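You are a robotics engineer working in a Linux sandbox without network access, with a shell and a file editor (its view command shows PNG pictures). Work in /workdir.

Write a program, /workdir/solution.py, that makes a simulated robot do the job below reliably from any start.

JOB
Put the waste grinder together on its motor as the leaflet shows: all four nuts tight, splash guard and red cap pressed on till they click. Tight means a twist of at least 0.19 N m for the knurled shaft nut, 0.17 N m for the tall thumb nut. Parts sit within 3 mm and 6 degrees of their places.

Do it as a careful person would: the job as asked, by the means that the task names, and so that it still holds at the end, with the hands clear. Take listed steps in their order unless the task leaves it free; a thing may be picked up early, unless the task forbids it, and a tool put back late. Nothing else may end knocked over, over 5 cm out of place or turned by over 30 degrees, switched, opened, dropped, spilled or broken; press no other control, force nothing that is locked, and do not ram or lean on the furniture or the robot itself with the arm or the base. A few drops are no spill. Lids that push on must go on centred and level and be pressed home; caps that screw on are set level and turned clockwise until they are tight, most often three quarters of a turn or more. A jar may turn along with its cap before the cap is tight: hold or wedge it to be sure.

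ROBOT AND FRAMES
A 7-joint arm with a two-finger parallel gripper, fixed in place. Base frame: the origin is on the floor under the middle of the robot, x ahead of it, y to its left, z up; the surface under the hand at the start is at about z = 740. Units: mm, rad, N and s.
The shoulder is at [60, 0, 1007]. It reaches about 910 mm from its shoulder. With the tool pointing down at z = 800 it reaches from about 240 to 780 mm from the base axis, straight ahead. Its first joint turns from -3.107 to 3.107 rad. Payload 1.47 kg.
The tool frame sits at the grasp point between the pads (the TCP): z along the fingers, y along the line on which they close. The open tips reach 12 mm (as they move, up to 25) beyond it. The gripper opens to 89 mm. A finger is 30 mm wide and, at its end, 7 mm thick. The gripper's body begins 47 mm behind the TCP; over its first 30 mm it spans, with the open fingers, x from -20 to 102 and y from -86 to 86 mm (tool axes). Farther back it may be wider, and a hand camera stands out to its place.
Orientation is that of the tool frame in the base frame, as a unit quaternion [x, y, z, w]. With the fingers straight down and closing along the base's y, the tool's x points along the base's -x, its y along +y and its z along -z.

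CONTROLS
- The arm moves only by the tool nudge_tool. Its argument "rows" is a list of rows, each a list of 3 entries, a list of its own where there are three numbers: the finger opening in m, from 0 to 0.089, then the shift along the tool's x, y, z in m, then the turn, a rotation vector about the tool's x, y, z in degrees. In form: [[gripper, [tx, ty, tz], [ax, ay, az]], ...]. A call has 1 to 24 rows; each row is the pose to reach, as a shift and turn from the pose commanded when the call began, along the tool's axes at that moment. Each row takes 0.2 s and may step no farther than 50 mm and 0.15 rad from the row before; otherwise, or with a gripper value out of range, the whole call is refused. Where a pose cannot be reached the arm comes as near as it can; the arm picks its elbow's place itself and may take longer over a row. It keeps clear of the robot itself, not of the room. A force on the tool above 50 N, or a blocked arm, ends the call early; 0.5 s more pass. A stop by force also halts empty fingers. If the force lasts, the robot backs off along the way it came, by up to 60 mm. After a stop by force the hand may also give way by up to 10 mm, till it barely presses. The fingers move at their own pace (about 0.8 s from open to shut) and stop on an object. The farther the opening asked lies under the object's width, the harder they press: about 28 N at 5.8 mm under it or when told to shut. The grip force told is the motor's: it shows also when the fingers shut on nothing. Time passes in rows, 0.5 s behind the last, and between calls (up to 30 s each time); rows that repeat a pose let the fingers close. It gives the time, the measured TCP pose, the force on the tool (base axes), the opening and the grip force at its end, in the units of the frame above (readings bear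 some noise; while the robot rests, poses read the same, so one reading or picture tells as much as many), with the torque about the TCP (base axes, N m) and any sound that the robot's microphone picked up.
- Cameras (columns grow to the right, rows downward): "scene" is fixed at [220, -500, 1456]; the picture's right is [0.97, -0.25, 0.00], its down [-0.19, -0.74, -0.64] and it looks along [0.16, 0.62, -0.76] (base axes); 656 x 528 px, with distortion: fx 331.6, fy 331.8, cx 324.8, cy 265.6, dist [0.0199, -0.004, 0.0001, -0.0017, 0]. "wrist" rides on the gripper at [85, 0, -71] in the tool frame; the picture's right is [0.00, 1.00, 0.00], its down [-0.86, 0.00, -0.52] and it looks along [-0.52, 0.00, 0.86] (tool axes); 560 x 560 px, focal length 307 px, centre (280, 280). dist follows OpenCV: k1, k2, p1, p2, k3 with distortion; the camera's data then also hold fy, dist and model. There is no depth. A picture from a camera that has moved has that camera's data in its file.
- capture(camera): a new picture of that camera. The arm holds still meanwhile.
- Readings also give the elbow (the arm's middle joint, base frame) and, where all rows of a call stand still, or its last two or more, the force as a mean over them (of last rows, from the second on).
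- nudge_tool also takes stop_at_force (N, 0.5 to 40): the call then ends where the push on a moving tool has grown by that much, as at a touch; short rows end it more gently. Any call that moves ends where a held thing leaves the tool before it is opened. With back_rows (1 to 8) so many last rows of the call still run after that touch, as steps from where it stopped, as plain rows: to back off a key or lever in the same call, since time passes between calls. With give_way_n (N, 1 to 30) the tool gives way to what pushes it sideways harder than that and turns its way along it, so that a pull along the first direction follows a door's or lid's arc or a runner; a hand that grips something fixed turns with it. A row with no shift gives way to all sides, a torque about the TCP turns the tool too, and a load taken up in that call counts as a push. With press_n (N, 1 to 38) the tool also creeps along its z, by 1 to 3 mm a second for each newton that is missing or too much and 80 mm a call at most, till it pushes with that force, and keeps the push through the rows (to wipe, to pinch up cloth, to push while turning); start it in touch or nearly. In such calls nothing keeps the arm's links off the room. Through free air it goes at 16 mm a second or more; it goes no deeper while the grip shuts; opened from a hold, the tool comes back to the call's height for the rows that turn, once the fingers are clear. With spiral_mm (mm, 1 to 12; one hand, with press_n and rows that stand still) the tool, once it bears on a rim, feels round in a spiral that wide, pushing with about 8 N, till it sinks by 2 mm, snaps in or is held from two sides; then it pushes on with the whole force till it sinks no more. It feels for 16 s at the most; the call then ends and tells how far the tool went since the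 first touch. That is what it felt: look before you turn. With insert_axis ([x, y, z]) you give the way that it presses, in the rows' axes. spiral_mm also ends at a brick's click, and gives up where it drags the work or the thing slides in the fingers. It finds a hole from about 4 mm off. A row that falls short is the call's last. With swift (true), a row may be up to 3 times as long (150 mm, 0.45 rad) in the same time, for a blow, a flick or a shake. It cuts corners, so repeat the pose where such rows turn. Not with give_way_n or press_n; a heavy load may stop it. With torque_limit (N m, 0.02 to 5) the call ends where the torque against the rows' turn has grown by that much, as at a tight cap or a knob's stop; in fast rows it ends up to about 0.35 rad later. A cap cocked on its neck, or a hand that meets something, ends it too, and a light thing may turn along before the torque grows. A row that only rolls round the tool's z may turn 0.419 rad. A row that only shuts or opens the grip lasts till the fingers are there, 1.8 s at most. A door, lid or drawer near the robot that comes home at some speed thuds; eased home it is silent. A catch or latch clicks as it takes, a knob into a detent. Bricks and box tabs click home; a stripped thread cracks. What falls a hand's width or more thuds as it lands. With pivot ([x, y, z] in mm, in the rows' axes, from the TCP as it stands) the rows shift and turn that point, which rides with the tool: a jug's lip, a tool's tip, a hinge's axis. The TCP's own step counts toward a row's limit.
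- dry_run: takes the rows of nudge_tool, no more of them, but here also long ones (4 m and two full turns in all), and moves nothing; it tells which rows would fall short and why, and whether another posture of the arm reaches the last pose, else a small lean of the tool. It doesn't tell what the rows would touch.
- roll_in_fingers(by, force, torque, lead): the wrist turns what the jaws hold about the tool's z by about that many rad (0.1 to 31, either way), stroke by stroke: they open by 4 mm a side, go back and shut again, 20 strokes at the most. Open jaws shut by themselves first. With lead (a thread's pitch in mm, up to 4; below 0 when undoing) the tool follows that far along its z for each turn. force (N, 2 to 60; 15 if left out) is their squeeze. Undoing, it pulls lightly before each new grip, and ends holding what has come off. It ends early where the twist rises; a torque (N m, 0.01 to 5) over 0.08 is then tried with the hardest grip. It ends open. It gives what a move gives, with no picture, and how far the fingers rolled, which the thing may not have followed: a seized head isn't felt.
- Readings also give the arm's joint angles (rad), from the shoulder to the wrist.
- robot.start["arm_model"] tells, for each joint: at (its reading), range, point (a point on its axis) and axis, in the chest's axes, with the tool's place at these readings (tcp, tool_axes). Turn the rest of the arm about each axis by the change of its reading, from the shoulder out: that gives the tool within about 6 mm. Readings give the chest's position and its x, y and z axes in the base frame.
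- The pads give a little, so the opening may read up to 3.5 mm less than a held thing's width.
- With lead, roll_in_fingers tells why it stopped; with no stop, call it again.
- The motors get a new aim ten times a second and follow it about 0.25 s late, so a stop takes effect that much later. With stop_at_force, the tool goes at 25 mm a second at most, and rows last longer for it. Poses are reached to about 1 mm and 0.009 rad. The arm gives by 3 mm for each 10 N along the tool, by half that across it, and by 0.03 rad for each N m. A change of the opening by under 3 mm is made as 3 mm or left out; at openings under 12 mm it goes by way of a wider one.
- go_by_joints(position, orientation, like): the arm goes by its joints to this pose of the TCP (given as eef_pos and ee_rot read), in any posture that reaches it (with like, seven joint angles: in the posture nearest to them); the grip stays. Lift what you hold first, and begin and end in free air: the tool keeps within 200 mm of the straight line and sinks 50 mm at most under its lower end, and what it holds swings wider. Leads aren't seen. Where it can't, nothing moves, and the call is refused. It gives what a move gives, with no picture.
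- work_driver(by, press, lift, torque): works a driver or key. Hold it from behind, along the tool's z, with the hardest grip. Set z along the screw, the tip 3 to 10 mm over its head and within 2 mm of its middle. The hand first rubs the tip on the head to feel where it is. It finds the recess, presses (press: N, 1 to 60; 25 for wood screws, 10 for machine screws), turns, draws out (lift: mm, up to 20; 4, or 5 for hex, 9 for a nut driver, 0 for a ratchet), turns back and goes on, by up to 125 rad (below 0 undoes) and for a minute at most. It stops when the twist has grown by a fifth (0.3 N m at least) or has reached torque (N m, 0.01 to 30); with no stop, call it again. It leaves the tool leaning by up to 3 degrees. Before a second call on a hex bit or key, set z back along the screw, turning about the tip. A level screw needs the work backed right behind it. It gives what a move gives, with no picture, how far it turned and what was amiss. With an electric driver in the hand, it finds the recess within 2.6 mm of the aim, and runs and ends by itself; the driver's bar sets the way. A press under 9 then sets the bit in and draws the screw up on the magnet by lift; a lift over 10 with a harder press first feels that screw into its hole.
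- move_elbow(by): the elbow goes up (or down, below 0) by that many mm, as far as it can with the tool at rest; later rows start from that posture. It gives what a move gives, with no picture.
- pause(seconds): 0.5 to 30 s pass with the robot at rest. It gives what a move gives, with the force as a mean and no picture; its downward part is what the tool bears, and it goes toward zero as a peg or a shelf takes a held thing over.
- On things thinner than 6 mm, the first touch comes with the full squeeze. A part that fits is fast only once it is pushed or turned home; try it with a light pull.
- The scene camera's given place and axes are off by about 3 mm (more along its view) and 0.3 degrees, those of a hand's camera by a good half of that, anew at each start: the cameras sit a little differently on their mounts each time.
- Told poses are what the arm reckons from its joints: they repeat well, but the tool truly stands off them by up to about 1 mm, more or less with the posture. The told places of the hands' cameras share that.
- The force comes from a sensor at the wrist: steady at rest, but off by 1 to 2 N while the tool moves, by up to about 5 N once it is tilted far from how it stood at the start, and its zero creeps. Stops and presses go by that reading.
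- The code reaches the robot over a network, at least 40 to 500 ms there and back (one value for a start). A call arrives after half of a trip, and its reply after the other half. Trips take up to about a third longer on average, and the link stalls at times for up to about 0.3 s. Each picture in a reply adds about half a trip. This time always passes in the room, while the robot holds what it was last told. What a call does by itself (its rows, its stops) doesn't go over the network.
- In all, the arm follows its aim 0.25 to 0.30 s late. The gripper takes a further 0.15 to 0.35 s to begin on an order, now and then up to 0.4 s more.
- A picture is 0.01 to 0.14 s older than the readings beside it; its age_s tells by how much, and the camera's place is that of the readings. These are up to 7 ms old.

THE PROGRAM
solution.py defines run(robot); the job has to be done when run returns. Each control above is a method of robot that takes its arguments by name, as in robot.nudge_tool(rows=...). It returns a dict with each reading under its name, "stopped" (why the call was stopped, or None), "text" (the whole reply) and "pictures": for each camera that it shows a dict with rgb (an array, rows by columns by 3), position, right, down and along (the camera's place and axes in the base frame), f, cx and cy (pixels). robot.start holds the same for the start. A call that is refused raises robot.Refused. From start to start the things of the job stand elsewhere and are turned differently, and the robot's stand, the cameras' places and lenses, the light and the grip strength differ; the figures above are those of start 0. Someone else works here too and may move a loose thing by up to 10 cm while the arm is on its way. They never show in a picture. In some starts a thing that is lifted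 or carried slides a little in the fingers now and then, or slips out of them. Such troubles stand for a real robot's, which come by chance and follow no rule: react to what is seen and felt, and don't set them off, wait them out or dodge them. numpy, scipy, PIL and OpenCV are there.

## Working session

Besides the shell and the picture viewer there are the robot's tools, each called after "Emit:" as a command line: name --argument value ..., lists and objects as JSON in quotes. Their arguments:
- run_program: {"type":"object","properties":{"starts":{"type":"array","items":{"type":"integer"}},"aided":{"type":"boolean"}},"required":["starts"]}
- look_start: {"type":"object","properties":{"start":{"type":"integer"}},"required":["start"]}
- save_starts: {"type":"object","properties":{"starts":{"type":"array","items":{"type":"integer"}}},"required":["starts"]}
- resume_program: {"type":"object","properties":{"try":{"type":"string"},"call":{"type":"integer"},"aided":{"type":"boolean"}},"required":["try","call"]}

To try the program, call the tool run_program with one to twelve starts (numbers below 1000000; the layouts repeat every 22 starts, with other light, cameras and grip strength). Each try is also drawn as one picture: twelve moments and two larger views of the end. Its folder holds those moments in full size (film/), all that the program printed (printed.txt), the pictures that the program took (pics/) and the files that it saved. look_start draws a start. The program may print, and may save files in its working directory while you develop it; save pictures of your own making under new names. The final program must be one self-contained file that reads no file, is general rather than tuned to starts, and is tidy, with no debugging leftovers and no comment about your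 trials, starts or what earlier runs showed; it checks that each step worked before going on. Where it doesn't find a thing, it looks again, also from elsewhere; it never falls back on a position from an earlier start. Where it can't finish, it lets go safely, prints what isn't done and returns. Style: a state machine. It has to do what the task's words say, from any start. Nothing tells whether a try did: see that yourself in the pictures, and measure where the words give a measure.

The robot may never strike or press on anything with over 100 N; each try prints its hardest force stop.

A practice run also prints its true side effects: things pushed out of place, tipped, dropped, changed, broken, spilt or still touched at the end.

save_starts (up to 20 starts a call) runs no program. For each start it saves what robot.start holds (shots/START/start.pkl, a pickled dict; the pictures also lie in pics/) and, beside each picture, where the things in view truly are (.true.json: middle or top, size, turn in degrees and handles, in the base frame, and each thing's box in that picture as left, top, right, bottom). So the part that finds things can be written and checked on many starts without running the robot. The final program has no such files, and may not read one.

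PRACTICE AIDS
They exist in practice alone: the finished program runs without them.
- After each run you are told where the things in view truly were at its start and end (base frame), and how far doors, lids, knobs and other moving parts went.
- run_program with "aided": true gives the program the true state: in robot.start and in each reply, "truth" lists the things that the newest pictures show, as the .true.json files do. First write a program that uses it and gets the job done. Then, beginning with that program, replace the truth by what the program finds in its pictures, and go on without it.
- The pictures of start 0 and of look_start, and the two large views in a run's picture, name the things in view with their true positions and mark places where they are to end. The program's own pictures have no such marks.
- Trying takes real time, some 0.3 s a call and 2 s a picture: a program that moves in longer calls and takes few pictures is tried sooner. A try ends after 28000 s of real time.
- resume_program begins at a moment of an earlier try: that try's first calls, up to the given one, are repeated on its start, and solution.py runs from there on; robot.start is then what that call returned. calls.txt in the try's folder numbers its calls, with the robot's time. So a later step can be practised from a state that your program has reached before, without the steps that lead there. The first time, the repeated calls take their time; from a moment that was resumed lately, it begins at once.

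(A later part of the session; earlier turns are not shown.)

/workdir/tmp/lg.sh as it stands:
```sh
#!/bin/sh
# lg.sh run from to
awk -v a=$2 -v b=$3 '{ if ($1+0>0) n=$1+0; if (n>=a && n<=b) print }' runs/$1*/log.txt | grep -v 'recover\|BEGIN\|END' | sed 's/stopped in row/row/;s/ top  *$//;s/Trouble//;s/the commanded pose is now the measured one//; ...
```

```bash
cd /workdir && cat src/40_arm* && cat src/70_look*
```

```text
# ---------------------------------------------------------------- the arm's shape and reach

SHOULDER = np.array([60.0, 0.0, 1007.0])
UPPER_ARM, FOREARM, HAND = (52.5, 0.0, 293.0), (-77.5, 0.0, 342.5), (-76.0, 0.0, 246.8)
JOINT_LIMITS = np.array([[-3.0, -1.95, -3.0, 0.0, -2.9, -1.6, -3.15], [3.0, 2.0, 3.0, 3.1, 2.9, 3.05, 3.15]])
JOINT_STRIDES = np.array([0.05, 0.055, 0.1, 0.07, 0.1, 0.1, 0.13])
STRETCH, FAR = 645.0, 40.0
COLUMN = Tube(100, 0, 1090, 0, SHOULDER[0])


def outward(point):
    return math.atan2(point[1] - SHOULDER[1], point[0] - SHOULDER[0])


def chain(joints):
    """Elbow, wrist and tool poses for joint angles."""
    q = np.moveaxis(joints, -1, 0)
    elbow = shift(*SHOULDER) @ rz(q[0]) @ ry(q[1]) @ rz(q[2]) @ shift(*UPPER_ARM)
    wrist = elbow @ ry(q[3]) @ shift(*FOREARM)
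    return elbow, wrist, wrist @ rz(q[4]) @ ry(q[5]) @ shift(*HAND) @ rz(q[6] + math.pi)


def posture(tools):
    """Elbow-up joint angles for tool poses, the wrist's place from the shoulder, and whether they work."""
    upper, fore = np.linalg.norm(UPPER_ARM), np.linalg.norm(FOREARM)
    upper_skew, fore_skew = math.atan2(UPPER_ARM[0], UPPER_ARM[2]), math.atan2(FOREARM[0], FOREARM[2])
    target, axis = tools[..., :3, 3] - SHOULDER, tools[..., :3, 2]
    inward = -target * [1, 1, 0]
    side = unit(inward - axis * (inward * axis).sum(-1, keepdims=True))
    for _ in range(14):
        wrist = target - HAND[2] * axis - HAND[0] * side
        q1 = np.arctan2(wrist[..., 1], wrist[..., 0])
        bend = np.arccos(np.clip(((wrist ** 2).sum(-1) - upper ** 2 - fore ** 2) / (2 * upper * fore), -1, 1))
        q2 = (np.arctan2(np.hypot(wrist[..., 0], wrist[..., 1]), wrist[..., 2]) - upper_skew
              - np.arctan2(fore * np.sin(bend), upper + fore * np.cos(bend)))
        q4 = bend + upper_skew - fore_skew
        forearm = rz(q1) @ ry(q2 + q4)
        rest = np.swapaxes(forearm[..., :3, :3], -1, -2) @ tools[..., :3, :3]
        q5 = np.arctan2(rest[..., 1, 2], rest[..., 0, 2])
        q6 = np.arccos(np.clip(rest[..., 2, 2], -1, 1))
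        side = unit(side + (forearm @ rz(q5) @ ry(q6))[..., :3, 0])
    q7 = np.arctan2(-rest[..., 2, 1], rest[..., 2, 0])
    joints = np.stack([q1, q2, 0 * q1, q4, q5, q6, q7], -1)
    good = np.all((joints > JOINT_LIMITS[0]) & (joints < JOINT_LIMITS[1]), -1) & (q6 > 0.3) & (np.abs(q5) < 1.9)
    good &= np.linalg.norm(wrist, axis=-1) < STRETCH + 0.5
    good &= np.linalg.norm(chain(joints)[2][..., :3, 3] - tools[..., :3, 3], axis=-1) < 2
    return joints, wrist, good


def drawn_in(tools):
    """The poses, shifted toward the shoulder as far as they are out of reach."""
    tools = np.array(tools)
    for _ in range(2):
        wrist = posture(tools)[1]
        spare = np.hypot(wrist[..., 0], wrist[..., 1]) - np.sqrt(np.maximum(STRETCH ** 2 - wrist[..., 2] ** 2, 0))
        tools[..., :3, 3] -= unit(wrist * [1, 1, 0]) * np.maximum(spare, 0)[..., None]
    return tools


def raised(tools, heights, slant=False):
    """Poses within reach at heights over tool poses.

    With `slant` they first back off along the fingers, and then swing that way round the shoulder.
    """
    back = np.minimum(1.5 * np.asarray(heights), 22) * slant
    tools = shift(z=heights + back * tools[..., 2, 2]) @ tools @ shift(z=-back)
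    side = np.sign(np.cross(tools[..., :3, 3] - SHOULDER, tools[..., :3, 2])[..., 2])
    return drawn_in(turned(tools, SHOULDER, slant * side * np.clip(np.subtract(heights, 12), 0, 40) / 700))


def hand_balls(opening):
    """Balls (x, y, z, radius) that stand for the fingers, the gripper and its camera, in the tool frame."""
    tip, balls = tip_reach(opening), []
    for side in (1, -1):
        for back in (0, 4, 9, 16, 25, 35, 46):
            faces = opening / 2 + np.array([0, 7 + 0.43 * back])
            balls += [(x, side * y, tip - back, 0) for x in (-15, -7.5, 0, 7.5, 15) for y in faces]
        for length, skew in ((53, -0.3), (53, -0.05), (49, 0.2), (48, 0.45), (32, 0.45)):
            angle = knuckle_angle(opening) + skew
            balls += [(x, side * (35 + length * math.sin(angle)), length * math.cos(angle) - 91, 11) for x in (-9, 0, 9)]
        balls += [(x, side * 33, z, 24) for x, z in ((0, -68), (-6, -90), (6, -90), (-14, -118), (14, -118))]
        balls += [(-44, side * 12, z, 20) for z in (-108, -130)] + [(-56, side * y, -100, 10) for y in (8, 22)]
    balls += [(0, 0, -68, 24), (0, 0, -95, 32), (91, 0, -81, 25), (66, 0, -96, 14), (44, 0, -108, 14)]
    balls += [(0, 0, z, 47) for z in (-150, -180, -210, -245)]
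    return np.array(balls, float)


def lowest(tools, balls):
    return (apply(tools, balls[:, :3])[..., 2] - balls[:, 3]).min(-1)


def clearances(tools, joints, balls, obstacles):
    """For each pose, the room that the hand and the forearm leave to the table and to each obstacle."""
    elbow, wrist, _ = chain(joints)
    ends = [elbow[..., :3, 3], wrist[..., :3, 3], tools[..., :3, 3] - HAND[2] * tools[..., :3, 2]]
    links = np.stack([a + (b - a) * t for a, b in zip(ends, ends[1:]) for t in (0, 0.25, 0.5, 0.75)], -2)
    hand = apply(tools, balls[:, :3])
    points = np.concatenate([hand, links], -2)
    radii = np.broadcast_to(np.r_[balls[:, 3], [72.0] * 4, [58.0] * 4], points.shape[:-1])
    rooms = [(points[..., 2] - TABLE - radii).min(-1), (COLUMN.distance(hand) - balls[:, 3]).min(-1)]
    for thing in obstacles:
        middle, size = thing.bounds
        near = ((points - middle) ** 2).sum(-1) < (radii + size + FAR) ** 2
        gaps = np.full(near.shape, FAR)
        gaps[near] = thing.distance(points[near]) - radii[near]
        rooms.append(gaps.min(-1))
    return np.stack(rooms, -1)


# ---------------------------------------------------------------- the arm's controls

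def line(start, end, stride=45.0, swing=0.14):
    """Evenly spaced poses on the straight way from `start` (left out) to `end`."""
    step = untwist(inv(start) @ end)
    count = max(1, math.ceil(np.linalg.norm(step[:3]) / stride), math.ceil(np.linalg.norm(step[3:]) / swing))
    return [start @ twist(step * k / count) for k in range(1, count + 1)]


class Arm:
    """Turns absolute poses into the robot's relative rows; keeps the readings and the commanded pose."""

    def __init__(self, robot):
        self.robot = robot
        self.jaw = 89.0
        self.mount = np.eye(4)
        self.clicks = 0
        self.read(robot.start)
        self.aim = self.pose

    def read(self, reply):
        self.pose = shift(*reply["eef_pos"])
        self.pose[:3, :3] = Rotation.from_quat(reply["ee_rot"]).as_matrix()
        self.force, self.moment = np.array(reply["contact_force"]), np.array(reply["moment"])
        self.opening, self.joints = reply["opening"], np.array(reply["joint angles"])
        self.squeeze, self.stopped = reply["grasp_force"], reply["stopped"]
        heard = str(reply.get("heard"))
        self.clicks += ("snap" in heard or "click" in heard) - ("pop" in heard)

    def follow(self, poses, jaw=None, **options):
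        """Goes through the poses, a row each; returns why it stopped early, or None."""
        self.jaw = self.jaw if jaw is None else float(np.clip(jaw, 0, 89))
        for first in range(0, len(poses), 20):
            batch = poses[first:first + 20]
            steps = [untwist(inv(self.aim) @ pose) for pose in batch]
            rows = [[self.jaw / 1000, (s[:3] / 1000).tolist(), np.degrees(s[3:]).tolist()] for s in steps]
            self.read(self.robot.nudge_tool(rows=rows, **options))
            self.aim = self.pose if self.stopped or "press_n" in options else batch[-1]
            if self.stopped:
                break
        return self.stopped

    def move(self, pose, stride=45.0, **options):
        return self.follow(line(self.aim, pose, stride), **options)

    def rise(self, height, **options):
        return self.move(shift(z=height) @ self.aim, **options)

    def set_jaw(self, opening):
        self.follow([self.aim], jaw=opening)

    def trace(self, marks, **options):
        """Goes in straight lines from mark to mark."""
        return self.follow([pose for a, b in zip([self.aim, *marks], marks) for pose in line(a, b)], **options)

    def swing(self, pose, gently=False):
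        """Goes by the joints to a pose in the elbow-up posture; by rows if `gently`, or if the robot finds no way."""
        joints, turn = posture(pose)[0], Rotation.from_matrix(pose[:3, :3])
        if gently:
            self.glide(pose, joints)
        if not gently or not self.stopped and np.abs(self.joints - joints).max() > 0.3:
            try:
                self.read(self.robot.go_by_joints(
                    position=pose[:3, 3].tolist(), orientation=turn.as_quat().tolist(), like=joints.tolist()))
            except self.robot.Refused:
                self.glide(pose, joints)
        self.aim = self.pose if self.stopped else pose
        if self.stopped:
            raise Trouble(f"stopped on the way: {self.stopped}")

    def glide(self, pose, joints):
        """Goes slowly to a pose, on the way that the joints would take."""
        count = 1 + int(np.linalg.norm((joints - self.joints) / JOINT_STRIDES))
        marks = [*chain(np.linspace(self.joints, joints, count + 1)[1:])[2][:-1], pose]
        for first in range(0, count, 16):
            if self.trace(marks[first:first + 16]) or self.raise_elbow():
                break

    def raise_elbow(self):
        """Rows let the elbow wander off to a side, where the forearm could meet things."""
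        if abs(self.joints[2] * math.sin(self.joints[1])) > 0.15:
            self.read(self.robot.move_elbow(by=300))
        return self.stopped

    def picture(self):
        view = View(self.robot.capture(camera="wrist")["pictures"]["wrist"], self.opening)
        view.correct(self.mount)
        return view


# ---------------------------------------------------------------- looking round

LOOKOUTS = np.array([(-220, -140), (-80, -360), (-80, -300), (0, -220), (0, -60),
                     (-160, 20), (-160, 220), (-80, 220), (0, 220)])


def moved_by(before, after):
    """The farthest that any point of a thing has moved."""
    return np.linalg.norm(after.skin - before.skin, axis=1).max()


class Looker(Mover):
    """Finds the bench and keeps track of the things on it."""

    def __init__(self, robot):
        super().__init__(robot)
        self.bench, self.rounds, self.strays, self.handled = None, 0, [], set()
        self.built = [Thing("motor", shift(z=TABLE))]

    @property
    def motor(self):
        return self.built[0]

    def place_motor(self, pose):
        """Takes note of where the motor is, with all that is on it."""
        change = pose @ inv(self.motor.pose)
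        for thing in self.built + self.strays:
            thing.pose = change @ thing.pose

    def others(self, thing):
        return [other for other in self.obstacles if other is not thing]

    def lacking(self, kind):
        return STOCK[kind] - sum(thing.kind == kind for thing in self.loose + self.built)

    def draw_in(self):
        """Brings the hand over the robot's foot, where no wall is; returns that place."""
        home = rz(math.atan2(self.arm.pose[1, 3], self.arm.pose[0, 3])) @ shift(240, 0, SHOULDER[2] + 230)
        self.arm.move(shift(*(home - self.arm.pose)[:3, 3]) @ self.arm.pose)
        return home

    def spot_motor(self, home):
        """Looks outward for the motor; tells whether it shows."""
        def in_reach(thing):
            return 250 < apart(thing.pose, shift(*SHOULDER)) < 850

        found = []
        for heading in (2.85, 2.2, -2.2, -2.85):
            self.arm.swing(home @ facing(heading))
            ahead = (home @ shift(300))[:3, 3]
            found += candidates([self.arm.picture()], LOOKS["motor"], ahead, 520, 4, allowed=in_reach)
        found = [each for each in found if each.seen > 300]
        if found:
            self.place_motor(max(found, key=lambda each: each.score).pose)
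        return bool(found)

    def measure_motor(self):
        """Measures the motor from three sides, and with it how the camera sits; tells whether that worked."""
        rough = self.motor.pose
        over = drawn_in(shift(*rough[:2, 3], TABLE + 205) @ facing(outward(rough[:3, 3])))
        views = []
        for roll in (-2.1, 0, 2.1):
            self.travel(over @ rz(roll))
            views.append(self.arm.picture())
        motor, mount = gauge_motor(views, rough)
        if motor.score > FOUND:
            self.place_motor(motor.pose)
            self.arm.mount = mount
        return motor.score > FOUND

    def look_down(self, x, y):
        """A picture from high over a place in the bench frame."""
        place = self.bench @ shift(x, y)
        out = max(apart(place, shift(*SHOULDER)), 380)
        eye = shift(*SHOULDER[:2], TABLE + 390) @ rz(outward(place[:3, 3])) @ shift(out)
        tool = eye @ facing(0, 0.54)
        self.travel(drawn_in(shift(*(eye - tool @ CAMERA)[:3, 3]) @ tool))
        return self.arm.picture()

    def look_round(self):
        """Pictures of the whole bench, each time from other places."""
        aside = min(self.rounds, 1) * 45 * np.array([math.cos(2.4 * self.rounds), math.sin(2.4 * self.rounds)])
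        self.rounds += 1
        return [self.look_down(x, min(y, LOOKOUTS[:, 1].max())) for x, y in LOOKOUTS + aside]

    def vacant(self, thing, mounted=False):
        """Whether the thing would lie on the bench, and not in a known one; if `mounted`, not in one of its kind."""
        middle = thing.bounds[0][None]
        x, y, _ = apply(inv(self.bench), middle)[0]
        others = [other for other in self.loose + self.built if other.kind == thing.kind or not mounted]
        if thing.overturned and min(other.distance(thing.skin).min() for other in others) < -2:
            return False
        return -262 < x < 320 and -385 < y < 330 and all(
            other.distance(middle)[0] > 4.5 * (other.kind == "thumb nut") for other in others)

    def discover(self, views, middle, reach):
        """Adds what is lacking and shows in the views: on the table, on a peg or where a stray part was to go."""
        known = list(self.loose)
        for kind in filter(self.lacking, STOCK):
            looks = [LOOKS[kind]] + [look for look in FALLEN if look.kind == kind and kind in self.handled]
            found = [thing for look in looks for thing in candidates(
                views, look, middle, reach, self.lacking(kind) + 3, self.obstacles, self.vacant)]
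            if kind == "thumb nut":
                pegs = [peg for thing in self.loose if thing.kind == "holder" for peg in thing.pose @ PEGS]
                stood = [refit(Thing(kind, peg), views, self.obstacles, 3) for peg in pegs]
                found += [each for each in stood if each.score > FOUND and painted(each, views, NUT_PAINTS)]
            strays = [refit(thing, views, self.obstacles) for thing in self.strays if thing.kind == kind]
            found += [each for each in strays if each.score > min(FOUND, LOOKS[kind].score)]
            for thing in sorted(found, key=lambda each: -each.score):
                if self.lacking(kind) and self.vacant(thing, thing in strays):
                    thing.doubtful = kind in self.handled and kind in (*ROLLERS, *MOUTHS) and thing not in strays
                    self.loose.append(thing)
        for thing in self.loose:
            if thing.reclining and thing not in known:
                thing.pose = refit(thing, views, self.others(thing)).pose

    def gone(self, thing, views):
        """Whether the views show the thing's place well, and the thing isn't there."""
        views = [view for view in views if view.sample(view.free, view.project(thing.skin)).mean() > 0.8]
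        if not views:
            return False
        seen = refit(thing, views, self.others(thing))
        shown = seen.seen > 0.6 * sum(len(view.edges_of(seen)[0]) for view in views)
        return shown and (seen.score < GONE or np.linalg.norm(seen.bounds[0] - thing.bounds[0]) > 9)

    def refresh(self, views, middle, reach):
        """Forgets what is gone and finds what is lacking round a place; tells whether all has stayed as it was."""
        before = self.loose
        self.loose = [thing for thing in before
                      if np.abs(thing.bounds[0] - middle).max() > reach or not self.gone(thing, views)]
        self.discover(views, middle, reach)
        return self.loose == before

    def look_closely(self, thing):
        """Pictures of a small part from all sides that there is room for."""
        views = []
        self.arm.set_jaw(60)
        for side in thing.heading + circle(4):
            headings, leans, heights = np.meshgrid(side + np.array([0, 0.3, -0.3]), LEANS, [50, 75])
            tools = shift(*thing.bounds[0]) @ facing(headings, leans) @ shift(z=-heights)
            costs = effort(tools, 60, self.obstacles, 0) + np.abs(headings - side) + heights / 10
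            if costs.min() < COSTLY:
                tool = tools.reshape(-1, 4, 4)[costs.argmin()]
                self.climb(tool, self.arrive(tool, 0), 0, stop_at_force=8)
                views.append(self.arm.picture())
        return views

    def follow_motor(self, views):
        """Takes note if the motor has been shifted or turned; tells whether it is still about there."""
        top = next((thing for thing in self.built if thing.kind == "hopper"), self.motor)
        seen = fit(top, views, window=5, others=self.others(top))
        if seen.score < FOUND:
            seen = fit_around(top, views, self.others(top), 14)
        if seen.score > FOUND and moved_by(top, seen) > 4:
            self.place_motor(seen.pose @ inv(top.pose) @ self.motor.pose)
        return seen.score > GONE

    def follow_base(self, base, view):
        """Measures anew what a part goes on, unless it shows at a flat angle; returns how that has moved."""
        others = self.others(base) + ([self.carried()] if self.held else [])
        fits = [fit(base, [view], (3, 3, 0.03, 1e-4, 1e-4, 0.04), window, others) for window in (4, 10, 20)]
        if base.kind == "plate":
            fits.append(respin(fits[0], [view], others))
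        seen = max(fits, key=lambda each: each.score)
        change = seen.pose @ inv(base.pose)
        if seen.seen < 60 or view.pose[2, 2] > -0.4:
            return np.eye(4)
        if base.kind in ("motor", "hopper"):
            if seen.score < FOUND or moved_by(base, seen) < 1.5:
                return np.eye(4)
            self.place_motor(change @ self.motor.pose)
        elif seen.score < GONE:
            raise Trouble(f"the {base.kind} is not where it was")
        else:
            base.pose = seen.pose
        return change

    def inspect(self, part):
        """The part as it shows on its seat; from higher up and turned if it doesn't show well."""
        def look():
            return fit(part, [self.arm.picture()], (2, 2, 0.03, 1e-4, 1e-4, 0.15), 6, self.obstacles)

        seen = look()
        if seen.score < GONE + 0.08:
            roll = -math.copysign(1.6, self.arm.joints[6])
            self.arrive(self.arm.aim @ rz(roll), 20)
            seen = max(seen, look(), key=lambda each: each.score)
        return seen
```

```bash
cd /workdir && tmp/lg.sh 035_start119 0 104 | cut -c1-220
```

```text
 > REFUSED 2 go_by_joints it found no way there; nothing moved
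 > elbow 3 [0.43 1.86] [0.24 1.94]
 > 3 out of reach, approached as far as the arm can: row 1
 > 4 the wrist leant on something, up to 66 N | row 11: the arm was blocked (hand on something outside); 
 1 find_motor TROUBLE ('stopped on the way: row 11: the arm was blocked (hand on something outside); ') open 88.8 sq 0.0 F [-0.4 -0.4 0.2]
 > REFUSED 6 go_by_joints it found no way there; nothing moved
 > 6 out of reach, approached as far as the arm can: row 6 (row 6: the arm would meet the robot's body; short by 6.0 mm and 0.017 rad)
 > elbow 7 [0.63 1.81] [0.31 1.58]
 > 7 out of reach, approached as far as the arm can: row 1
 > 8 out of reach, approached as far as the arm can: row 14 (row 14: the arm would meet the robot's body; short by 5.0 mm and 0.035 rad)
 > elbow 9 [1.06 2.39] [1.05 2.38]
 > 9 out of reach, approached as far as the arm can: row 1
 > 10 out of reach, approached as far as the arm can: row 1 (row 1: the arm would meet the robot's body; short by 7.0 mm and 0.052 rad)
 > elbow 11 [1.05 2.38] [1.05 2.38]
 > 11 out of reach, approached as far as the arm can: row 1
 > REFUSED 13 go_by_joints it found no way there; nothing moved
 > 13 out of reach, approached as far as the arm can: row 4 (row 4: the arm would meet the robot's body; short by 7.0 mm and 0.105 rad) | the forearm leant on something, up to 12 N
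 5 find_motor TROUBLE ('stopped on the way: row 5: the arm was blocked; ') open 88.8 sq 0.1 F [-0.1 -0.3 -0.1]
 > 14 out of reach, approached as far as the arm can: row 1 (row 1: the arm would meet the robot's body; short by 29.0 mm and 0.0 rad) | the forearm leant on something, up to 5 N
 > REFUSED 15 go_by_joints it found no way there; nothing moved
 > 15 out of reach, approached as far as the arm can: row 1 (row 1: the arm would meet the robot's body; short by 35.0 mm and 0.035 rad)
 > elbow 16 [0.92 1.99] [0.39 1.56]
 > 16 out of reach, approached as far as the arm can: row 1
 > 17 out of reach, approached as far as the arm can: row 16 (row 16: the arm would meet the robot's body; short by 8.0 mm and 0.052 rad)
 > elbow 18 [1.07 2.44] [1.07 2.43]
 > 18 out of reach, approached as far as the arm can: row 1
 > 19 out of reach, approached as far as the arm can: row 1 (row 1: the arm would meet the robot's body; short by 8.0 mm and 0.052 rad)
 > elbow 20 [1.07 2.43] [1.07 2.43]
 > 20 out of reach, approached as far as the arm can: row 1
 > REFUSED 22 go_by_joints it found no way there; nothing moved
 > 22 the wrist leant on something, up to 65 N | row 9: the arm was blocked (hand on something outside); 
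 14 find_motor TROUBLE ('stopped on the way: row 9: the arm was blocked (hand on something outside); ') open 88.8 sq 0.2 F [-0.1 -0.2 0 ]
 > REFUSED 24 go_by_joints it found no way there; nothing moved
 > 24 out of reach, approached as far as the arm can: row 2 (row 2: the arm would meet the robot's body; short by 5.0 mm and 0.017 rad)
 > elbow 25 [0.79 1.8 ] [0.36 1.33]
 > 25 out of reach, approached as far as the arm can: row 1
 > 26 out of reach, approached as far as the arm can: row 15 (row 15: the arm would meet the robot's body; short by 7.0 mm and 0.052 rad)
 > elbow 27 [0.9 2.25] [0.9 2.25]
 > 27 out of reach, approached as far as the arm can: row 1
 > 28 out of reach, approached as far as the arm can: row 1 (row 1: the arm would meet the robot's body; short by 8.0 mm and 0.052 rad)
 > elbow 29 [0.9 2.25] [0.9 2.25]
 > 29 out of reach, approached as far as the arm can: row 1
 > REFUSED 31 go_by_joints it found no way there; nothing moved
 > 31 the wrist leant on something, up to 17 N | row 8: the arm was blocked (hand on something outside); 
 23 find_motor TROUBLE ('stopped on the way: row 8: the arm was blocked (hand on something outside); ') open 88.8 sq 0.0 F [-0.3 0 0. ]
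 > REFUSED 33 go_by_joints it found no way there; nothing moved
 > 33 out of reach, approached as far as the arm can: row 3 (row 3: the arm would meet the robot's body; short by 12.0 mm and 0.035 rad)
 > elbow 34 [0.6 1.53] [0.25 0.75]
 > 34 out of reach, approached as far as the arm can: row 1 | the wrist leant on something, up to 18 N
 > 35 out of reach, approached as far as the arm can: row 15 (row 15: the arm would meet the robot's body; short by 6.0 mm and 0.052 rad) | the wrist leant on something, up to 9 N
 > elbow 36 [0.82 2.15] [0.82 2.15]
 > 36 out of reach, approached as far as the arm can: row 1
 > 37 out of reach, approached as far as the arm can: row 1 (row 1: the arm would meet the robot's body; short by 7.0 mm and 0.07 rad)
 > elbow 38 [0.82 2.15] [0.82 2.15]
 > 38 out of reach, approached as far as the arm can: row 1
 > REFUSED 40 go_by_joints it found no way there; nothing moved
 > 40 the wrist leant on something, up to 22 N | row 8: the arm was blocked (hand on something outside); 
 32 find_motor TROUBLE ('stopped on the way: row 8: the arm was blocked (hand on something outside); ') open 88.8 sq 0.1 F [0 -0.3 -0.2]
 > REFUSED 42 go_by_joints it found no way there; nothing moved
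 > 42 out of reach, approached as far as the arm can: row 3 (row 3: the arm would meet the robot's body; short by 8.0 mm and 0.017 rad) | the wrist leant on something, up to 36 N
 > elbow 43 [0.55 1.47] [0.5 1.51]
 > 43 out of reach, approached as far as the arm can: row 1 | the wrist leant on something, up to 49 N | stopped: the arm was blocked (hand on something outside); 
 41 find_motor TROUBLE ('stopped on the way: the arm was blocked (hand on something outside); ') open 88.8 sq 0.0 F [0.1 0 -0.1]
 > REFUSED 45 go_by_joints it found no way there; nothing moved
 > 45 out of reach, approached as far as the arm can: row 2 (row 2: the arm would meet the robot's body; short by 9.0 mm and 0.017 rad) | the wrist leant on something, up to 40 N
 > elbow 46 [0.54 1.44] [0.48 1.47]
 > 46 out of reach, approached as far as the arm can: row 1 | the wrist leant on something, up to 45 N | stopped: the arm was blocked (hand on something outside); 
 44 find_motor TROUBLE ('stopped on the way: the arm was blocked (hand on something outside); ') open 88.8 sq 0.1 F [0 -0.1 -0.1]
 > REFUSED 48 go_by_joints it found no way there; nothing moved
 > 48 out of reach, approached as far as the arm can: row 2 (row 2: the arm would meet the robot's body; short by 9.0 mm and 0.017 rad) | the wrist leant on something, up to 23 N |
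 47 find_motor TROUBLE ('stopped on the way: row 3: the arm was blocked; ') open 88.8 sq 0.1 F [0.5 0 0.1]
 > 49 the wrist leant on something, up to 18 N
 > REFUSED 50 go_by_joints it found no way there; nothing moved
 > 50 out of reach, approached as far as the arm can: row 1 (row 1: the arm would meet the robot's body; short by 7.0 mm and 0.017 rad) | the wrist leant on something, up to 22 N
 > elbow 51 [0.52 1.41] [0.37 1.16]
 > 51 out of reach, approached as far as the arm can: row 1 | the wrist leant on something, up to 37 N
 > 52 the wrist leant on something, up to 41 N | row 1: the arm was blocked (hand on something outside); 
 49 find_motor TROUBLE ('stopped on the way: row 1: the arm was blocked (hand on something outside); ') open 88.8 sq 0.1 F [0.1 0 0.1]
 > REFUSED 54 go_by_joints it found no way there; nothing moved
 > 54 out of reach, approached as far as the arm can: row 2 (row 2: the arm would meet the robot's body; short by 9.0 mm and 0.017 rad) | the wrist leant on something, up to 26 N
 > elbow 55 [0.54 1.45] [0.35 1.14]
 > 55 out of reach, approached as far as the arm can: row 1 | the wrist leant on something, up to 35 N | stopped: the arm was blocked (hand on something outside); 
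 53 find_motor TROUBLE ('stopped on the way: the arm was blocked (hand on something outside); ') open 88.8 sq 0.0 F [0.1 0 0.1]
 > 56 the wrist leant on something, up to 53 N | row 1: the arm was blocked (hand on something outside); 
 > REFUSED 57 go_by_joints it found no way there; nothing moved
 > 57 out of reach, approached as far as the arm can: row 1 (row 1: the arm would meet the robot's body; short by 3.0 mm and 0.017 rad)
 > elbow 58 [0.3 1.18] [0.22 0.87]
 > 58 out of reach, approached as far as the arm can: row 1
 > 59 out of reach, approached as far as the arm can: row 13 (row 13: the arm would meet the robot's body; short by 5.0 mm and 0.07 rad)
 > elbow 60 [0.87 2.18] [0.87 2.18]
 > 60 out of reach, approached as far as the arm can: row 1
 > 61 out of reach, approached as far as the arm can: row 1 (row 1: the arm would meet the robot's body; short by 6.0 mm and 0.07 rad)
 > elbow 62 [0.87 2.18] [0.87 2.18]
 > 62 out of reach, approached as far as the arm can: row 1
 > REFUSED 64 go_by_joints it found no way there; nothing moved
 > 64 out of reach, approached as far as the arm can: row 7 (row 7: the arm would meet the robot's body; short by 5.0 mm and 0.175 rad) | the wrist leant on something, up to 20 N |
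 56 find_motor TROUBLE ('stopped on the way: row 7: the arm was blocked; ') open 88.8 sq 0.0 F [0 -0.2 0.2]
 > 65 the wrist leant on something, up to 39 N | row 2: the arm was blocked; 
 > REFUSED 66 go_by_joints it found no way there; nothing moved
 > 66 out of reach, approached as far as the arm can: row 2 (row 2: the arm would meet the robot's body; short by 6.0 mm and 0.017 rad)
 > elbow 67 [0.6 1.57] [0.25 0.92]
 > 67 out of reach, approached as far as the arm can: row 1
 > 68 out of reach, approached as far as the arm can: row 13 (row 13: the arm would meet the robot's body; short by 5.0 mm and 0.035 rad)
 > elbow 69 [0.79 2.08] [0.79 2.08]
 > 69 out of reach, approached as far as the arm can: row 1
 > 70 out of reach, approached as far as the arm can: row 1 (row 1: the arm would meet the robot's body; short by 8.0 mm and 0.052 rad)
 > elbow 71 [0.79 2.08] [0.79 2.08]
 > 71 out of reach, approached as far as the arm can: row 1
 > REFUSED 73 go_by_joints it found no way there; nothing moved
 > 73 the wrist leant on something, up to 38 N | row 8: the arm was blocked; 
 65 find_motor TROUBLE ('stopped on the way: row 8: the arm was blocked; ') open 88.8 sq 0.0 F [0.1 -0.2 -0.2]
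 > 74 the wrist leant on something, up to 33 N | row 1: the arm was blocked; 
 > REFUSED 75 go_by_joints it found no way there; nothing moved
 > 75 out of reach, approached as far as the arm can: row 3 (row 3: the arm would meet the robot's body; short by 9.0 mm and 0.017 rad)
 > elbow 76 [0.51 1.45] [0.36 1.2 ]
 > 76 out of reach, approached as far as the arm can: row 1
 > 77 out of reach, approached as far as the arm can: row 13 (row 13: the arm would meet the robot's body; short by 6.0 mm and 0.052 rad)
 > elbow 78 [0.77 2.05] [0.76 2.05]
 > 78 out of reach, approached as far as the arm can: row 1
 > 79 out of reach, approached as far as the arm can: row 1 (row 1: the arm would meet the robot's body; short by 7.0 mm and 0.052 rad)
 > elbow 80 [0.77 2.06] [0.77 2.06]
 > 80 out of reach, approached as far as the arm can: row 1
 > REFUSED 82 go_by_joints it found no way there; nothing moved
 > 82 the wrist leant on something, up to 42 N | row 7: the arm was blocked; 
 74 find_motor TROUBLE ('stopped on the way: row 7: the arm was blocked; ') open 88.8 sq 0.1 F [0 0. -0.7]
 > 83 the wrist leant on something, up to 32 N | row 1: the arm was blocked (hand on something outside); 
 > REFUSED 84 go_by_joints it found no way there; nothing moved
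 > 84 out of reach, approached as far as the arm can: row 3 (row 3: the arm would meet the robot's body; short by 7.0 mm and 0.017 rad) | the wrist leant on something, up to 21 N
 > elbow 85 [0.53 1.48] [0.49 1.45]
 > 85 out of reach, approached as far as the arm can: row 1 | the wrist leant on something, up to 42 N | stopped: the arm was blocked; 
 83 find_motor TROUBLE ('stopped on the way: the arm was blocked; ') open 88.8 sq 0.0 F [-0.2 -0.2 0 ]
 > 86 the wrist leant on something, up to 54 N | row 1: the arm was blocked (hand on something outside); 
 > REFUSED 87 go_by_joints it found no way there; nothing moved
 > 87 out of reach, approached as far as the arm can: row 1 (row 1: the arm would meet the robot's body; short by 7.0 mm and 0.017 rad)
 > elbow 88 [0.46 1.5 ] [0.3 1.26]
 > 88 out of reach, approached as far as the arm can: row 1
 > 89 out of reach, approached as far as the arm can: row 12 (row 12: the arm would meet the robot's body; short by 5.0 mm and 0.052 rad)
 > elbow 90 [0.79 2.07] [0.79 2.06]
 > 90 out of reach, approached as far as the arm can: row 1
 > 91 out of reach, approached as far as the arm can: row 1 (row 1: the arm would meet the robot's body; short by 7.0 mm and 0.052 rad)
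 > elbow 92 [0.79 2.06] [0.79 2.06]
 > 92 out of reach, approached as far as the arm can: row 1
 > REFUSED 94 go_by_joints it found no way there; nothing moved
 > 94 out of reach, approached as far as the arm can: row 7 (row 7: the arm would meet the robot's body; short by 3.0 mm and 0.14 rad) | the wrist leant on something, up to 16 N | 
 86 find_motor TROUBLE ('stopped on the way: row 7: the arm was blocked; ') open 88.8 sq 0.0 F [0 -0.1 0 ]
 > 95 the wrist leant on something, up to 59 N | row 1: the arm was blocked (hand on something outside); 
 > REFUSED 96 go_by_joints it found no way there; nothing moved
 > 96 out of reach, approached as far as the arm can: row 2 (row 2: the arm would meet the robot's body; short by 6.0 mm and 0.017 rad)
 > elbow 97 [0.52 1.45] [0.37 1.23]
 > 97 out of reach, approached as far as the arm can: row 1
 > 98 out of reach, approached as far as the arm can: row 12 (row 12: the arm would meet the robot's body; short by 5.0 mm and 0.052 rad)
 > elbow 99 [0.72 1.98] [0.72 1.97]
 > 99 out of reach, approached as far as the arm can: row 1
 > 100 out of reach, approached as far as the arm can: row 1 (row 1: the arm would meet the robot's body; short by 8.0 mm and 0.07 rad)
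 > elbow 101 [0.72 1.97] [0.72 1.97]
 > 101 out of reach, approached as far as the arm can: row 1
 > REFUSED 103 go_by_joints it found no way there; nothing moved
 > 103 the forearm leant on something, up to 39 N | row 3: the arm was blocked (forearm on something outside); 
 95 find_motor TROUBLE ('stopped on the way: row 3: the arm was blocked (forearm on something outside); ') open 88.8 sq 0.0 F [-0.1 0.2 -0.2]
 > 104 the forearm leant on something, up to 46 N | row 1: the arm was blocked; 
 > REFUSED 105 go_by_joints it found no way there; nothing moved
 > 105 out of reach, approached as far as the arm can: row 2 (row 2: the arm would meet the robot's body; short by 13.0 mm and 0.017 rad) | the forearm leant on something, up to 46
 104 find_motor TROUBLE ('stopped on the way: row 2: the arm was blocked (forearm on something outside); ') open 88.8 sq 0.1 F [0.3 0 0.2]
```

```bash
cd /workdir && cat src/60_hand* && cat src/80_job*
```

```text
# ---------------------------------------------------------------- moving about

WAY_MARKS = 17


def drawn_back(tool):
    """The pose, nearer to the shoulder and higher."""
    out = (tool[:3, 3] - SHOULDER) * [1, 1, 0]
    step = unit(out) * (400 - np.linalg.norm(out)) + [0, 0, max(1070 - tool[2, 3], 0)]
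    return shift(*step) @ tool


class Mover:
    """Moves the hand, and what it holds, clear of the things that are known."""

    def __init__(self, robot):
        self.arm = Arm(robot)
        self.loose, self.built, self.room = [], [], []
        self.held, self.slant = None, False

    @property
    def obstacles(self):
        return self.loose + self.built + self.room

    def carried(self):
        """The held part, in the base frame."""
        return replace(self.held, pose=self.arm.pose @ self.held.pose)

    def balls(self):
        load = self.held.skin if self.held else np.zeros((0, 3))
        return np.vstack([hand_balls(self.arm.opening), np.c_[load, np.zeros(len(load))]])

    def headroom(self, tool):
        """How far the tool must rise to pass over everything."""
        sky = max([TABLE + SHAFT_TOP] + [thing.skin[:, 2].max() for thing in self.built]) + 30
        return max(sky - lowest(tool, self.balls()), 0)

    def climb(self, tool, start, end, **options):
        """Goes up or down over a tool pose, from one height over it to another."""
        heights = np.linspace(start, end, 2 + int(abs(end - start) / 25))
        return self.arm.trace(raised(tool, heights[1:], self.slant), **options)

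    def lift(self):
        for _ in range(3):
            height = self.headroom(self.arm.aim)
            if height < 3 or not self.climb(self.arm.aim, 0, height):
                return
            if self.held:
                break
        raise Trouble(f"stopped while lifting: {self.arm.stopped}")

    def room_on(self, route):
        """How much room a way by the joints leaves, up to what is enough."""
        marks = [self.arm.joints, *posture(np.array(route))[0]]
        joints = np.vstack([np.linspace(a, b, 25) for a, b in zip(marks, marks[1:])])
        rooms = clearances(chain(joints)[2], joints, self.balls(), self.obstacles).min(1)
        return min(rooms.min(), 12, rooms[0] - 1, rooms[-1] - 1)

    def travel(self, pose):
        """Lifts the hand and takes it to a pose in free air."""
        self.lift()
        self.slant = False
        first, last = drawn_back(self.arm.aim), drawn_back(pose)
        for mark in max([pose], [first, pose], [last, pose], [first, last, pose], key=self.room_on):
            joints = np.array([posture(self.arm.aim)[0], posture(mark)[0]])
            legs = 1 + int(abs(joints[1, 0] - joints[0, 0]) / 0.9)
            for leg in [*chain(np.linspace(*joints, legs + 1)[1:-1])[2], mark]:
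                self.arm.swing(leg, gently=bool(self.held))

    def arrive(self, tool, height, slant=False):
        """Takes the hand over a tool pose, no lower than `height`; returns how high over it the hand is."""
        height = max(height, self.headroom(tool))
        self.travel(raised(tool, height, slant))
        self.slant = slant
        return height

    def low_way(self, height, end):
        """The level way toward a pose at a height over the hand, as far as there is room on it and above it."""
        balls, start = self.balls(), raised(self.arm.aim, height, self.slant)
        way = chain(np.linspace(*posture(np.array([start, end]))[0], WAY_MARKS))[2]
        lows = lowest(way, balls)
        way = shift(z=lows[0] - lows) @ way
        above = raised(way[:, None], RISES)
        joints, _, good = posture(above)
        good &= clearances(above, joints, balls, self.obstacles).min(-1) > 12
        return way[:np.argmin(np.r_[good.all(1) & posture(way)[2], False])]

    def convey(self, tool, height):
        """Like `arrive`, but keeps the held part low over the table for as much of the way as it can."""
        if self.carried().skin[:, 2].min() < TABLE + 20:
            ways = {low: self.low_way(low, raised(tool, height)) for low in (30, 50, 70)}
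            low = max(ways, key=lambda low: len(ways[low]) - low / 25 + 9 * (len(ways[low]) == WAY_MARKS))
            if len(ways[low]) > 2:
                if self.climb(self.arm.aim, 0, low):
                    raise Trouble(f"stopped while lifting: {self.arm.stopped}")
                self.slant = False
                for mark in ways[low][:0:-4][::-1]:
                    self.arm.swing(mark, gently=True)
                if len(ways[low]) == WAY_MARKS:
                    return max(self.arm.aim[2, 3] - tool[2, 3], height)
        return self.arrive(tool, height)


# ---------------------------------------------------------------- handling a part

NEAR = 35.0
SPIRALS = [3, 5]
SLIDE = 8.0
PITCH = 1.25


class Fitter(Looker):
    """Takes parts, and seats, screws and presses them."""

    def __init__(self, robot):
        super().__init__(robot)
        self.move = None

    def holding(self):
        return self.arm.squeeze > 2 and -self.move.hold.play < self.arm.opening - self.move.hold.width < 3

    def check_hold(self):
        if not self.holding():
            raise Trouble(f"the {self.move.thing.kind} is not in the fingers")

    def tool_for(self, pose):
        return pose @ inv(self.held.pose)

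    def height_over(self, pose):
        return self.carried().pose[2, 3] - pose[2, 3]

    def feel_in(self, width):
        """Presses the part down and feels round with it; tells whether it has sunk or is held from two sides."""
        down = -self.arm.aim[2, :3]
        end = self.arm.follow([self.arm.aim] * 2, press_n=12, spiral_mm=width, insert_axis=down.tolist())
        self.check_hold()
        self.arm.rise(1)
        return "two sides" in str(end)

    def lower(self, touch, spirals, leeway=2.2):
        """Lowers the part till it bears at a pose, feeling round where it is held up; tells whether it got there.

        It may bear up to `leeway` early, as it does when it has slid in the fingers; more, once it is felt to be in.
        """
        rest = self.arm.force[2]
        for _ in range(7):
            before = self.height_over(touch)
            depth = min(before + 5, lowest(self.arm.aim, hand_balls(self.arm.opening)) - TABLE - 1)
            met = self.arm.rise(-depth, stop_at_force=5) or self.arm.force[2] > rest + 2
            self.check_hold()
            stuck = before - self.height_over(touch) < 1
            if self.height_over(touch) < (leeway if stuck else 2.2):
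                return bool(met)
            if stuck:
                if not spirals:
                    break
                leeway, spirals = SLIDE if self.feel_in(spirals[0]) else leeway, spirals[1:]
        return False

    def press(self):
        """Pushes down harder and harder; tells whether the part has clicked."""
        start, clicks, rest = self.arm.aim, self.arm.clicks, self.arm.force[2]
        for depth in np.arange(2, 44, 2):
            blocked = "force" in str(self.arm.follow([shift(z=-depth) @ start]))
            if blocked or self.arm.clicks > clicks or self.arm.force[2] - rest > 35:
                break
        self.arm.move(shift(z=self.arm.pose[2, 3] - start[2, 3]) @ start)
        return self.arm.clicks > clicks

    def let_go(self):
        """Opens the fingers and rises off the part."""
        self.arm.set_jaw(self.move.hold.width + RELEASE_GAP)
        self.held = None
        self.climb(self.arm.aim, 0, NEAR)


class Wrench:
    """Turns a held nut about its axis, stroke by stroke, and follows it down its thread."""

    def __init__(self, arm, nut, width, step, obstacles):
        self.arm, self.step, self.width, self.gap = arm, step, width, width + RELEASE_GAP
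        self.tool, self.centre, self.stride = shift(z=-0.5) @ arm.aim, nut.pose[:3, 3], 0.135
        if tilt_of(self.tool) > math.pi - 0.02:
            self.tool, self.stride = shift(*self.tool[:3, 3]) @ facing(heading_of(self.tool)), 0.39
        self.angle = self.total = 0.0
        self.first, self.last = (self.swing_room(way, obstacles) for way in (-1, 1))
        self.rest_force, self.rest_moment = arm.force, arm.moment

    def swing_room(self, way, obstacles):
        """How far the hand can turn one way round the nut."""
        angles = way * np.linspace(0, 1.35, 11)
        tools = shift(z=[[0], [-self.step.proud]]) @ turned(self.tool, self.centre, angles)
        joints, _, good = posture(tools)
        good &= (np.abs(joints[..., 6]) < 2.95) & (np.abs(joints - joints[:, :1]).max(-1) < 2)
        good &= clearances(tools, joints, hand_balls(self.gap), obstacles).min(-1) > 0.5
        return angles[max(np.argmin(np.r_[good.all(0), False]) - 1, 2)]

    def pose(self, angle, total):
        return shift(z=-min(PITCH * total / TURN, self.step.proud + 1)) @ turned(self.tool, self.centre, angle)

    def angles_to(self, end):
        return np.linspace(self.angle, end, 1 + math.ceil(abs(end - self.angle) / self.stride + 1e-6))[1:]

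    def turn(self, end, **options):
        """Turns the nut till the hand is at an angle; tells whether it was stopped."""
        poses = [self.pose(angle, self.total + angle - self.angle) for angle in self.angles_to(end)]
        stopped = self.arm.follow(poses, **options)
        if stopped:
            end = -heading_of(self.arm.pose @ inv(self.tool))
        self.angle, self.total = end, self.total + end - self.angle
        return bool(stopped)

    def centre_up(self):
        """Shifts the axis of turning toward where the nut pulls the hand."""
        pull = (self.arm.pose - self.arm.aim)[:3, 3] + 0.15 * (self.arm.force - self.rest_force)
        step = np.clip(0.5 * pull, -1.5, 1.5) * [1, 1, 0]
        self.centre, self.tool = self.centre + step, shift(*step) @ self.tool

    def twist(self):
        """The twist about the nut's axis."""
        lever = (self.arm.pose[:3, 3] - self.centre) / 1000
        return (self.arm.moment - self.rest_moment + np.cross(lever, self.arm.force - self.rest_force))[2]

    def regrip(self, end):
        """Takes the nut anew, with the hand at an angle."""
        self.arm.follow([self.pose(self.angle, self.total)], jaw=self.gap)
        self.arm.follow([self.pose(angle, self.total) for angle in self.angles_to(end)])
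        self.angle, self.rest_force, self.rest_moment = end, self.arm.force, self.arm.moment
        self.arm.set_jaw(0)
        if abs(self.arm.opening - self.width) > 4:
            raise Trouble(f"the {self.step.kind} has come off")
        self.centre_up()

    def tighten(self):
        """Turns in small steps till the nut is well tight or the fingers slip on it; returns the twist."""
        self.regrip(self.first)
        twists = [0.0]
        while self.angle < self.last and twists[-1] < self.step.twist + 0.1 and min(twists[-8:]) < self.step.twist:
            self.turn(self.angle + 0.05)
            twists.append(self.twist())
        return twists[-1]

    def run_home(self):
        """Screws the nut down and tells whether it has become tight; if not, it screws the nut off again."""
        self.arm.move(self.tool)
        thread, snags = self.step.proud / PITCH * TURN, 0
        while self.total < thread + 3 * TURN and snags < 4:
            if not self.turn(self.last, torque_limit=0.13):
                self.centre_up()
            elif self.total > 0.7 * thread and self.tighten() > self.step.twist:
                return True
            else:
                snags += 1
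            self.regrip(self.first)
        for _ in range(math.ceil((min(self.total, thread + TURN) + 1) / (self.last - self.first))):
            self.regrip(self.last)
            self.turn(self.first)
        return False


# ---------------------------------------------------------------- the job

PATIENCE = 30


class Job(Fitter):
    """The state machine: each state returns the next one."""

    def __init__(self, robot):
        super().__init__(robot)
        self.todo, self.tries, self.mishaps = list(LEAFLET), 0, []
        self.located = self.surveyed = False

    def run(self):
        state = self.find_motor
        while state:
            try:
                state = state()
            except (Trouble, self.arm.robot.Refused) as trouble:
                print(f"Trouble: {trouble}")
                self.tries += 1
                state = self.recover if self.tries <= PATIENCE else self.give_up

    def base(self, step):
        """The thing that the step's part goes on."""
        return next((thing for thing in self.built + self.loose if thing.kind == step.on), None)

    def find_motor(self):
        self.lift()
        home = self.draw_in()
        for turn in (0, 0.5, -0.5):
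            if self.spot_motor(turned(home, SHOULDER, turn)) and self.measure_motor():
                if self.bench is None:
                    self.bench, self.room = self.motor.pose, [Thing("room", self.motor.pose)]
                self.located = True
                return self.survey
        raise Trouble("the motor is not to be seen")

    def survey(self):
        views = []
        for _ in range(2):
            views += self.look_round()
            if not self.follow_motor(views):
                self.located = False
                raise Trouble("the motor is not where it was")
            if len(self.room) == 1:
                leaflet = find_leaflet(views, self.bench)
                self.room += [leaflet, Thing("easel", leaflet.pose)]
            self.refresh(views, (self.bench @ shift(30, -30))[:3, 3], 440)
            if not any(map(self.lacking, STOCK)):
                break
        self.surveyed = True
        return self.plan

    def plan(self):
        if not self.todo:
            return self.finish
        self.tries += 1
        if self.tries > PATIENCE:
            return self.give_up
        if not self.surveyed and any(map(self.lacking, STOCK)):
            return self.survey
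        if any(thing.doubtful for thing in self.loose):
            return self.examine
        step = self.todo[0]
        things = [thing for thing in self.loose if thing.kind == step.kind]
        upright = [thing for thing in things if not thing.lying and not thing.inverted]
        self.move = (cheapest(self.way_aside(thing) for thing in self.loose if thing.leaning)
                     or cheapest(self.way_to(thing, step) for thing in upright)
                     or cheapest(self.way_to(thing, STAND_UP) for thing in things if thing.reclining)
                     or cheapest(map(self.way_aside, things))
                     or cheapest(self.way_aside(other) for thing in things for other in self.crowding(thing)))
        if not self.move:
            self.loose, self.mishaps = [thing for thing in self.loose if thing not in things], []
            raise Trouble(f"no way to take the {step.kind}" if things else f"no {step.kind} is to be seen")
        return self.size_up if self.move.step is STAND_UP else self.approach

    def way_to(self, thing, step):
        """A move to one of the step's seats that is free."""
        base, others = self.base(step), self.others(thing)
        seats = [seat for seat in (base.pose @ step.seats if base else ())
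                 if all(apart(seat, other.pose) > 8 for other in others if other.kind == thing.kind)]
        if step.twist and seats and apart(seats[0], thing.pose) < 8:
            seats = [min(seats, key=lambda seat: abs(heading_of(inv(seat) @ thing.pose)))]
        return plan_move(thing, step, np.array(seats), others, self.mishaps) if seats else None

    def way_aside(self, thing, without=None):
        """A move to a roomy place on the table, where the part can be taken as its step needs."""
        step = next(step for step in self.todo if step.kind == thing.kind)
        base = self.base(step) or self.motor
        heading = outward(thing.pose[:3, 3]) + math.pi if thing.kind in ROUND else heading_of(base.pose @ step.seats[0])
        others = [other for other in self.others(thing) if other is not without]
        goals, extras = free_places(thing, self.bench, others, heading)
        return plan_move(thing, Step(thing.kind, "table", goals, 20), goals, others, self.mishaps, extras)

    def crowding(self, thing):
        """The parts but for which the thing could be taken, or else those right beside it."""
        gaps = {other: other.distance(thing.skin).min() for other in self.loose
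                if other is not thing and other.kind != "holder"}
        return ([other for other in gaps if gaps[other] < 80 and self.way_aside(thing, other)]
                or [other for other in gaps if gaps[other] < 25])

    def examine(self):
        """Finds out which way up a small part has landed."""
        thing = next(thing for thing in self.loose if thing.doubtful)
        views = self.look_closely(thing)
        self.loose.remove(thing)
        seen = fit_rest(thing, views, self.obstacles) if views else replace(thing, doubtful=False)
        self.loose += [seen] * (seen.score > GONE + 0.12)
        self.surveyed = False
        return self.plan

    def size_up(self):
        """Measures the holder from above, since the hand won't see it well with a nut held upright."""
        holder = self.base(STAND_UP)
        tool = drawn_in(shift(*holder.pose[:2, 3], TABLE + 110) @ facing(outward(holder.pose[:3, 3])))
        self.climb(tool, self.arrive(tool, 0), 0)
        self.move.goal = self.follow_base(holder, self.arm.picture()) @ self.move.goal
        return self.approach

    def approach(self):
        move, arm = self.move, self.arm
        arm.set_jaw(move.hold.width + move.hold.gap)
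        height = self.arrive(move.tool, NEAR, move.hold.slant)
        views = [arm.picture()]
        self.surveyed = False
        if not self.refresh(views, move.thing.bounds[0], 160):
            return self.plan
        if self.climb(move.tool, height, NEAR, stop_at_force=8):
            raise Trouble(f"something is in the way over the {move.thing.kind}")
        views.append(arm.picture())
        seen = refit(move.thing, views if move.thing.lying else views[-1:], self.others(move.thing), 8)
        if seen.score < GONE or np.linalg.norm(seen.bounds[0] - move.thing.bounds[0]) > 12:
            self.loose.remove(move.thing)
            return self.plan
        off, move.tool = moved_by(move.thing, seen), seen.pose @ inv(move.thing.pose) @ move.tool
        move.thing.pose = seen.pose
        return self.grip if off < 5 else self.plan

    def grip(self):
        move, arm = self.move, self.arm
        self.climb(move.tool, NEAR, 15, stop_at_force=6) or arm.move(move.tool, stop_at_force=6)
        if arm.pose[2, 3] > move.tool[2, 3] + 2:
            raise Trouble(f"the fingers met something by the {move.thing.kind}")
        arm.set_jaw(move.hold.shut)
        self.check_hold()
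        self.loose.remove(move.thing)
        pose = inv(arm.pose) @ move.thing.pose
        pose[1, 3] = (inv(move.tool) @ move.thing.pose)[1, 3]
        self.held = Thing(move.thing.kind, pose)
        self.strays = [Thing(move.thing.kind, shift(z=move.step.proud) @ move.goal)] * (move.step.on != "table")
        self.handled.add(move.thing.kind)
        return self.screw if move.step.twist and apart(move.thing.pose, move.goal) < 8 else self.carry

    def carry(self):
        move, arm = self.move, self.arm
        tool = self.tool_for(move.goal)
        height = self.convey(tool, move.step.drop)
        self.check_hold()
        if self.climb(tool, height, move.step.drop, stop_at_force=8):
            raise Trouble(f"the {move.thing.kind} met something on its way down")
        return self.align

    def align(self):
        move, arm = self.move, self.arm
        if self.base(move.step):
            move.goal = self.follow_base(self.base(move.step), arm.picture()) @ move.goal
        arm.move(shift(z=move.step.drop) @ self.tool_for(move.goal))
        self.check_hold()
        return self.seat

    def seat(self):
        step, clicks = self.move.step, self.arm.clicks
        spirals = [] if step.on == "table" else SPIRALS
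        seated = self.lower(shift(z=step.proud) @ self.move.goal, spirals, 2.2 if step.twist else 6.5)
        if step.clicks and self.arm.clicks > clicks:
            return self.release
        if step.kind == "shaft nut" and self.height_over(self.move.goal) < step.proud - 3.5:
            self.held, self.move.thing = self.held.upended(), self.move.thing.upended()
            raise Trouble("the shaft nut slides over its thread, so it is upside down")
        if spirals and not seated:
            raise Trouble(f"the {step.kind} does not go onto its seat")
        return self.screw if step.twist else self.push if step.clicks else self.release

    def screw(self):
        move = self.move
        slid = self.height_over(move.goal) - move.step.proud
        if slid > 2.2:
            self.arm.set_jaw(move.hold.width + RELEASE_GAP)
            self.arm.rise(-slid)
            self.arm.set_jaw(0)
            self.check_hold()
        if not Wrench(self.arm, self.carried(), move.hold.width, move.step, self.obstacles).run_home():
            raise Trouble(f"the {move.thing.kind} does not get tight")
        return self.release

    def push(self):
        move, arm = self.move, self.arm
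        if move.hold.aside:
            self.let_go()
            lid = Thing(move.thing.kind, move.goal)
            tools = grips(lid, GUARD_PRESS, circle(24), [0], LEANS)
            tool = tools[effort(tools, GUARD_PRESS.width, self.obstacles, 15).argmin()]
            arm.set_jaw(GUARD_PRESS.width)
            self.climb(tool, self.arrive(tool, 15), 10)
            arm.move(shift(z=-3) @ tool, stop_at_force=5)
        if not self.press():
            raise Trouble(f"the {move.thing.kind} does not click")
        return self.release

    def release(self):
        if self.held:
            self.let_go()
        else:
            self.arm.rise(NEAR)
        if self.move.thing.overturned:
            self.loose.append(Thing(self.move.thing.kind, self.move.goal, doubtful=True).settled())
            self.move = None
            return self.plan
        return self.tick_off if self.move.step.twist or self.move.step.clicks else self.check

    def check(self):
        """Looks at a part that was left to rest; if it is askew, it will be set again."""
        part = Thing(self.move.thing.kind, self.move.goal)
        seen = self.inspect(part)
        if seen.score < GONE:
            raise Trouble(f"the {part.kind} is not where it was put")
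        askew = part.kind not in ROUND and abs(wrap(seen.heading - part.heading)) > 0.07
        if self.move.step is self.todo[0] and not (askew and self.tries < PATIENCE / 2):
            return self.tick_off
        self.loose.append(seen)
        self.move, self.strays = None, []
        return self.plan

    def tick_off(self):
        self.built.append(Thing(self.todo.pop(0).kind, self.move.goal))
        self.move, self.strays, self.mishaps, self.tries = None, [], [], 0
        return self.plan

    def recover(self):
        if self.held and self.holding():
            self.mishaps.append(self.tool_for(self.move.goal))
            self.put_back()
        elif self.move:
            self.mishaps.append(self.move.tool)
        self.held = self.move = None
        if self.arm.squeeze > 2:
            self.arm.set_jaw(self.arm.opening + RELEASE_GAP)
        return self.survey if self.located else self.find_motor

    def put_back(self):
        """Sets the held part down where it was taken; a nut that has caught on its thread stays there."""
        thing = self.move.thing
        if self.move.step.twist and (apart(thing.pose, self.move.goal) < 8 or self.arm.rise(12, stop_at_force=8)):
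            self.let_go()
            return
        tool = self.tool_for(thing.pose)
        self.climb(tool, self.arrive(tool, 20, self.move.hold.slant), 20, stop_at_force=8)
        self.arm.move(shift(z=3) @ tool, stop_at_force=5)
        self.lower(thing.pose, SPIRALS if thing.skin[:, 2].min() > TABLE + 5 else [])
        self.let_go()
        self.loose.append(thing)

    def give_up(self):
        for way in (self.recover, self.set_down, self.lift):
            try:
                way()
            except (Trouble, self.arm.robot.Refused) as trouble:
                print(f"Trouble: {trouble}")
        print("Not done: " + ", ".join(step.kind for step in self.todo))

    def set_down(self):
        """Lets a part that is still held down onto whatever is under it."""
        if self.held:
            self.arm.rise(TABLE - self.carried().skin[:, 2].min() - 3, stop_at_force=4)
            self.let_go()

    def finish(self):
        self.lift()
        print("The grinder is together.")


def run(robot):
    Job(robot).run()
```

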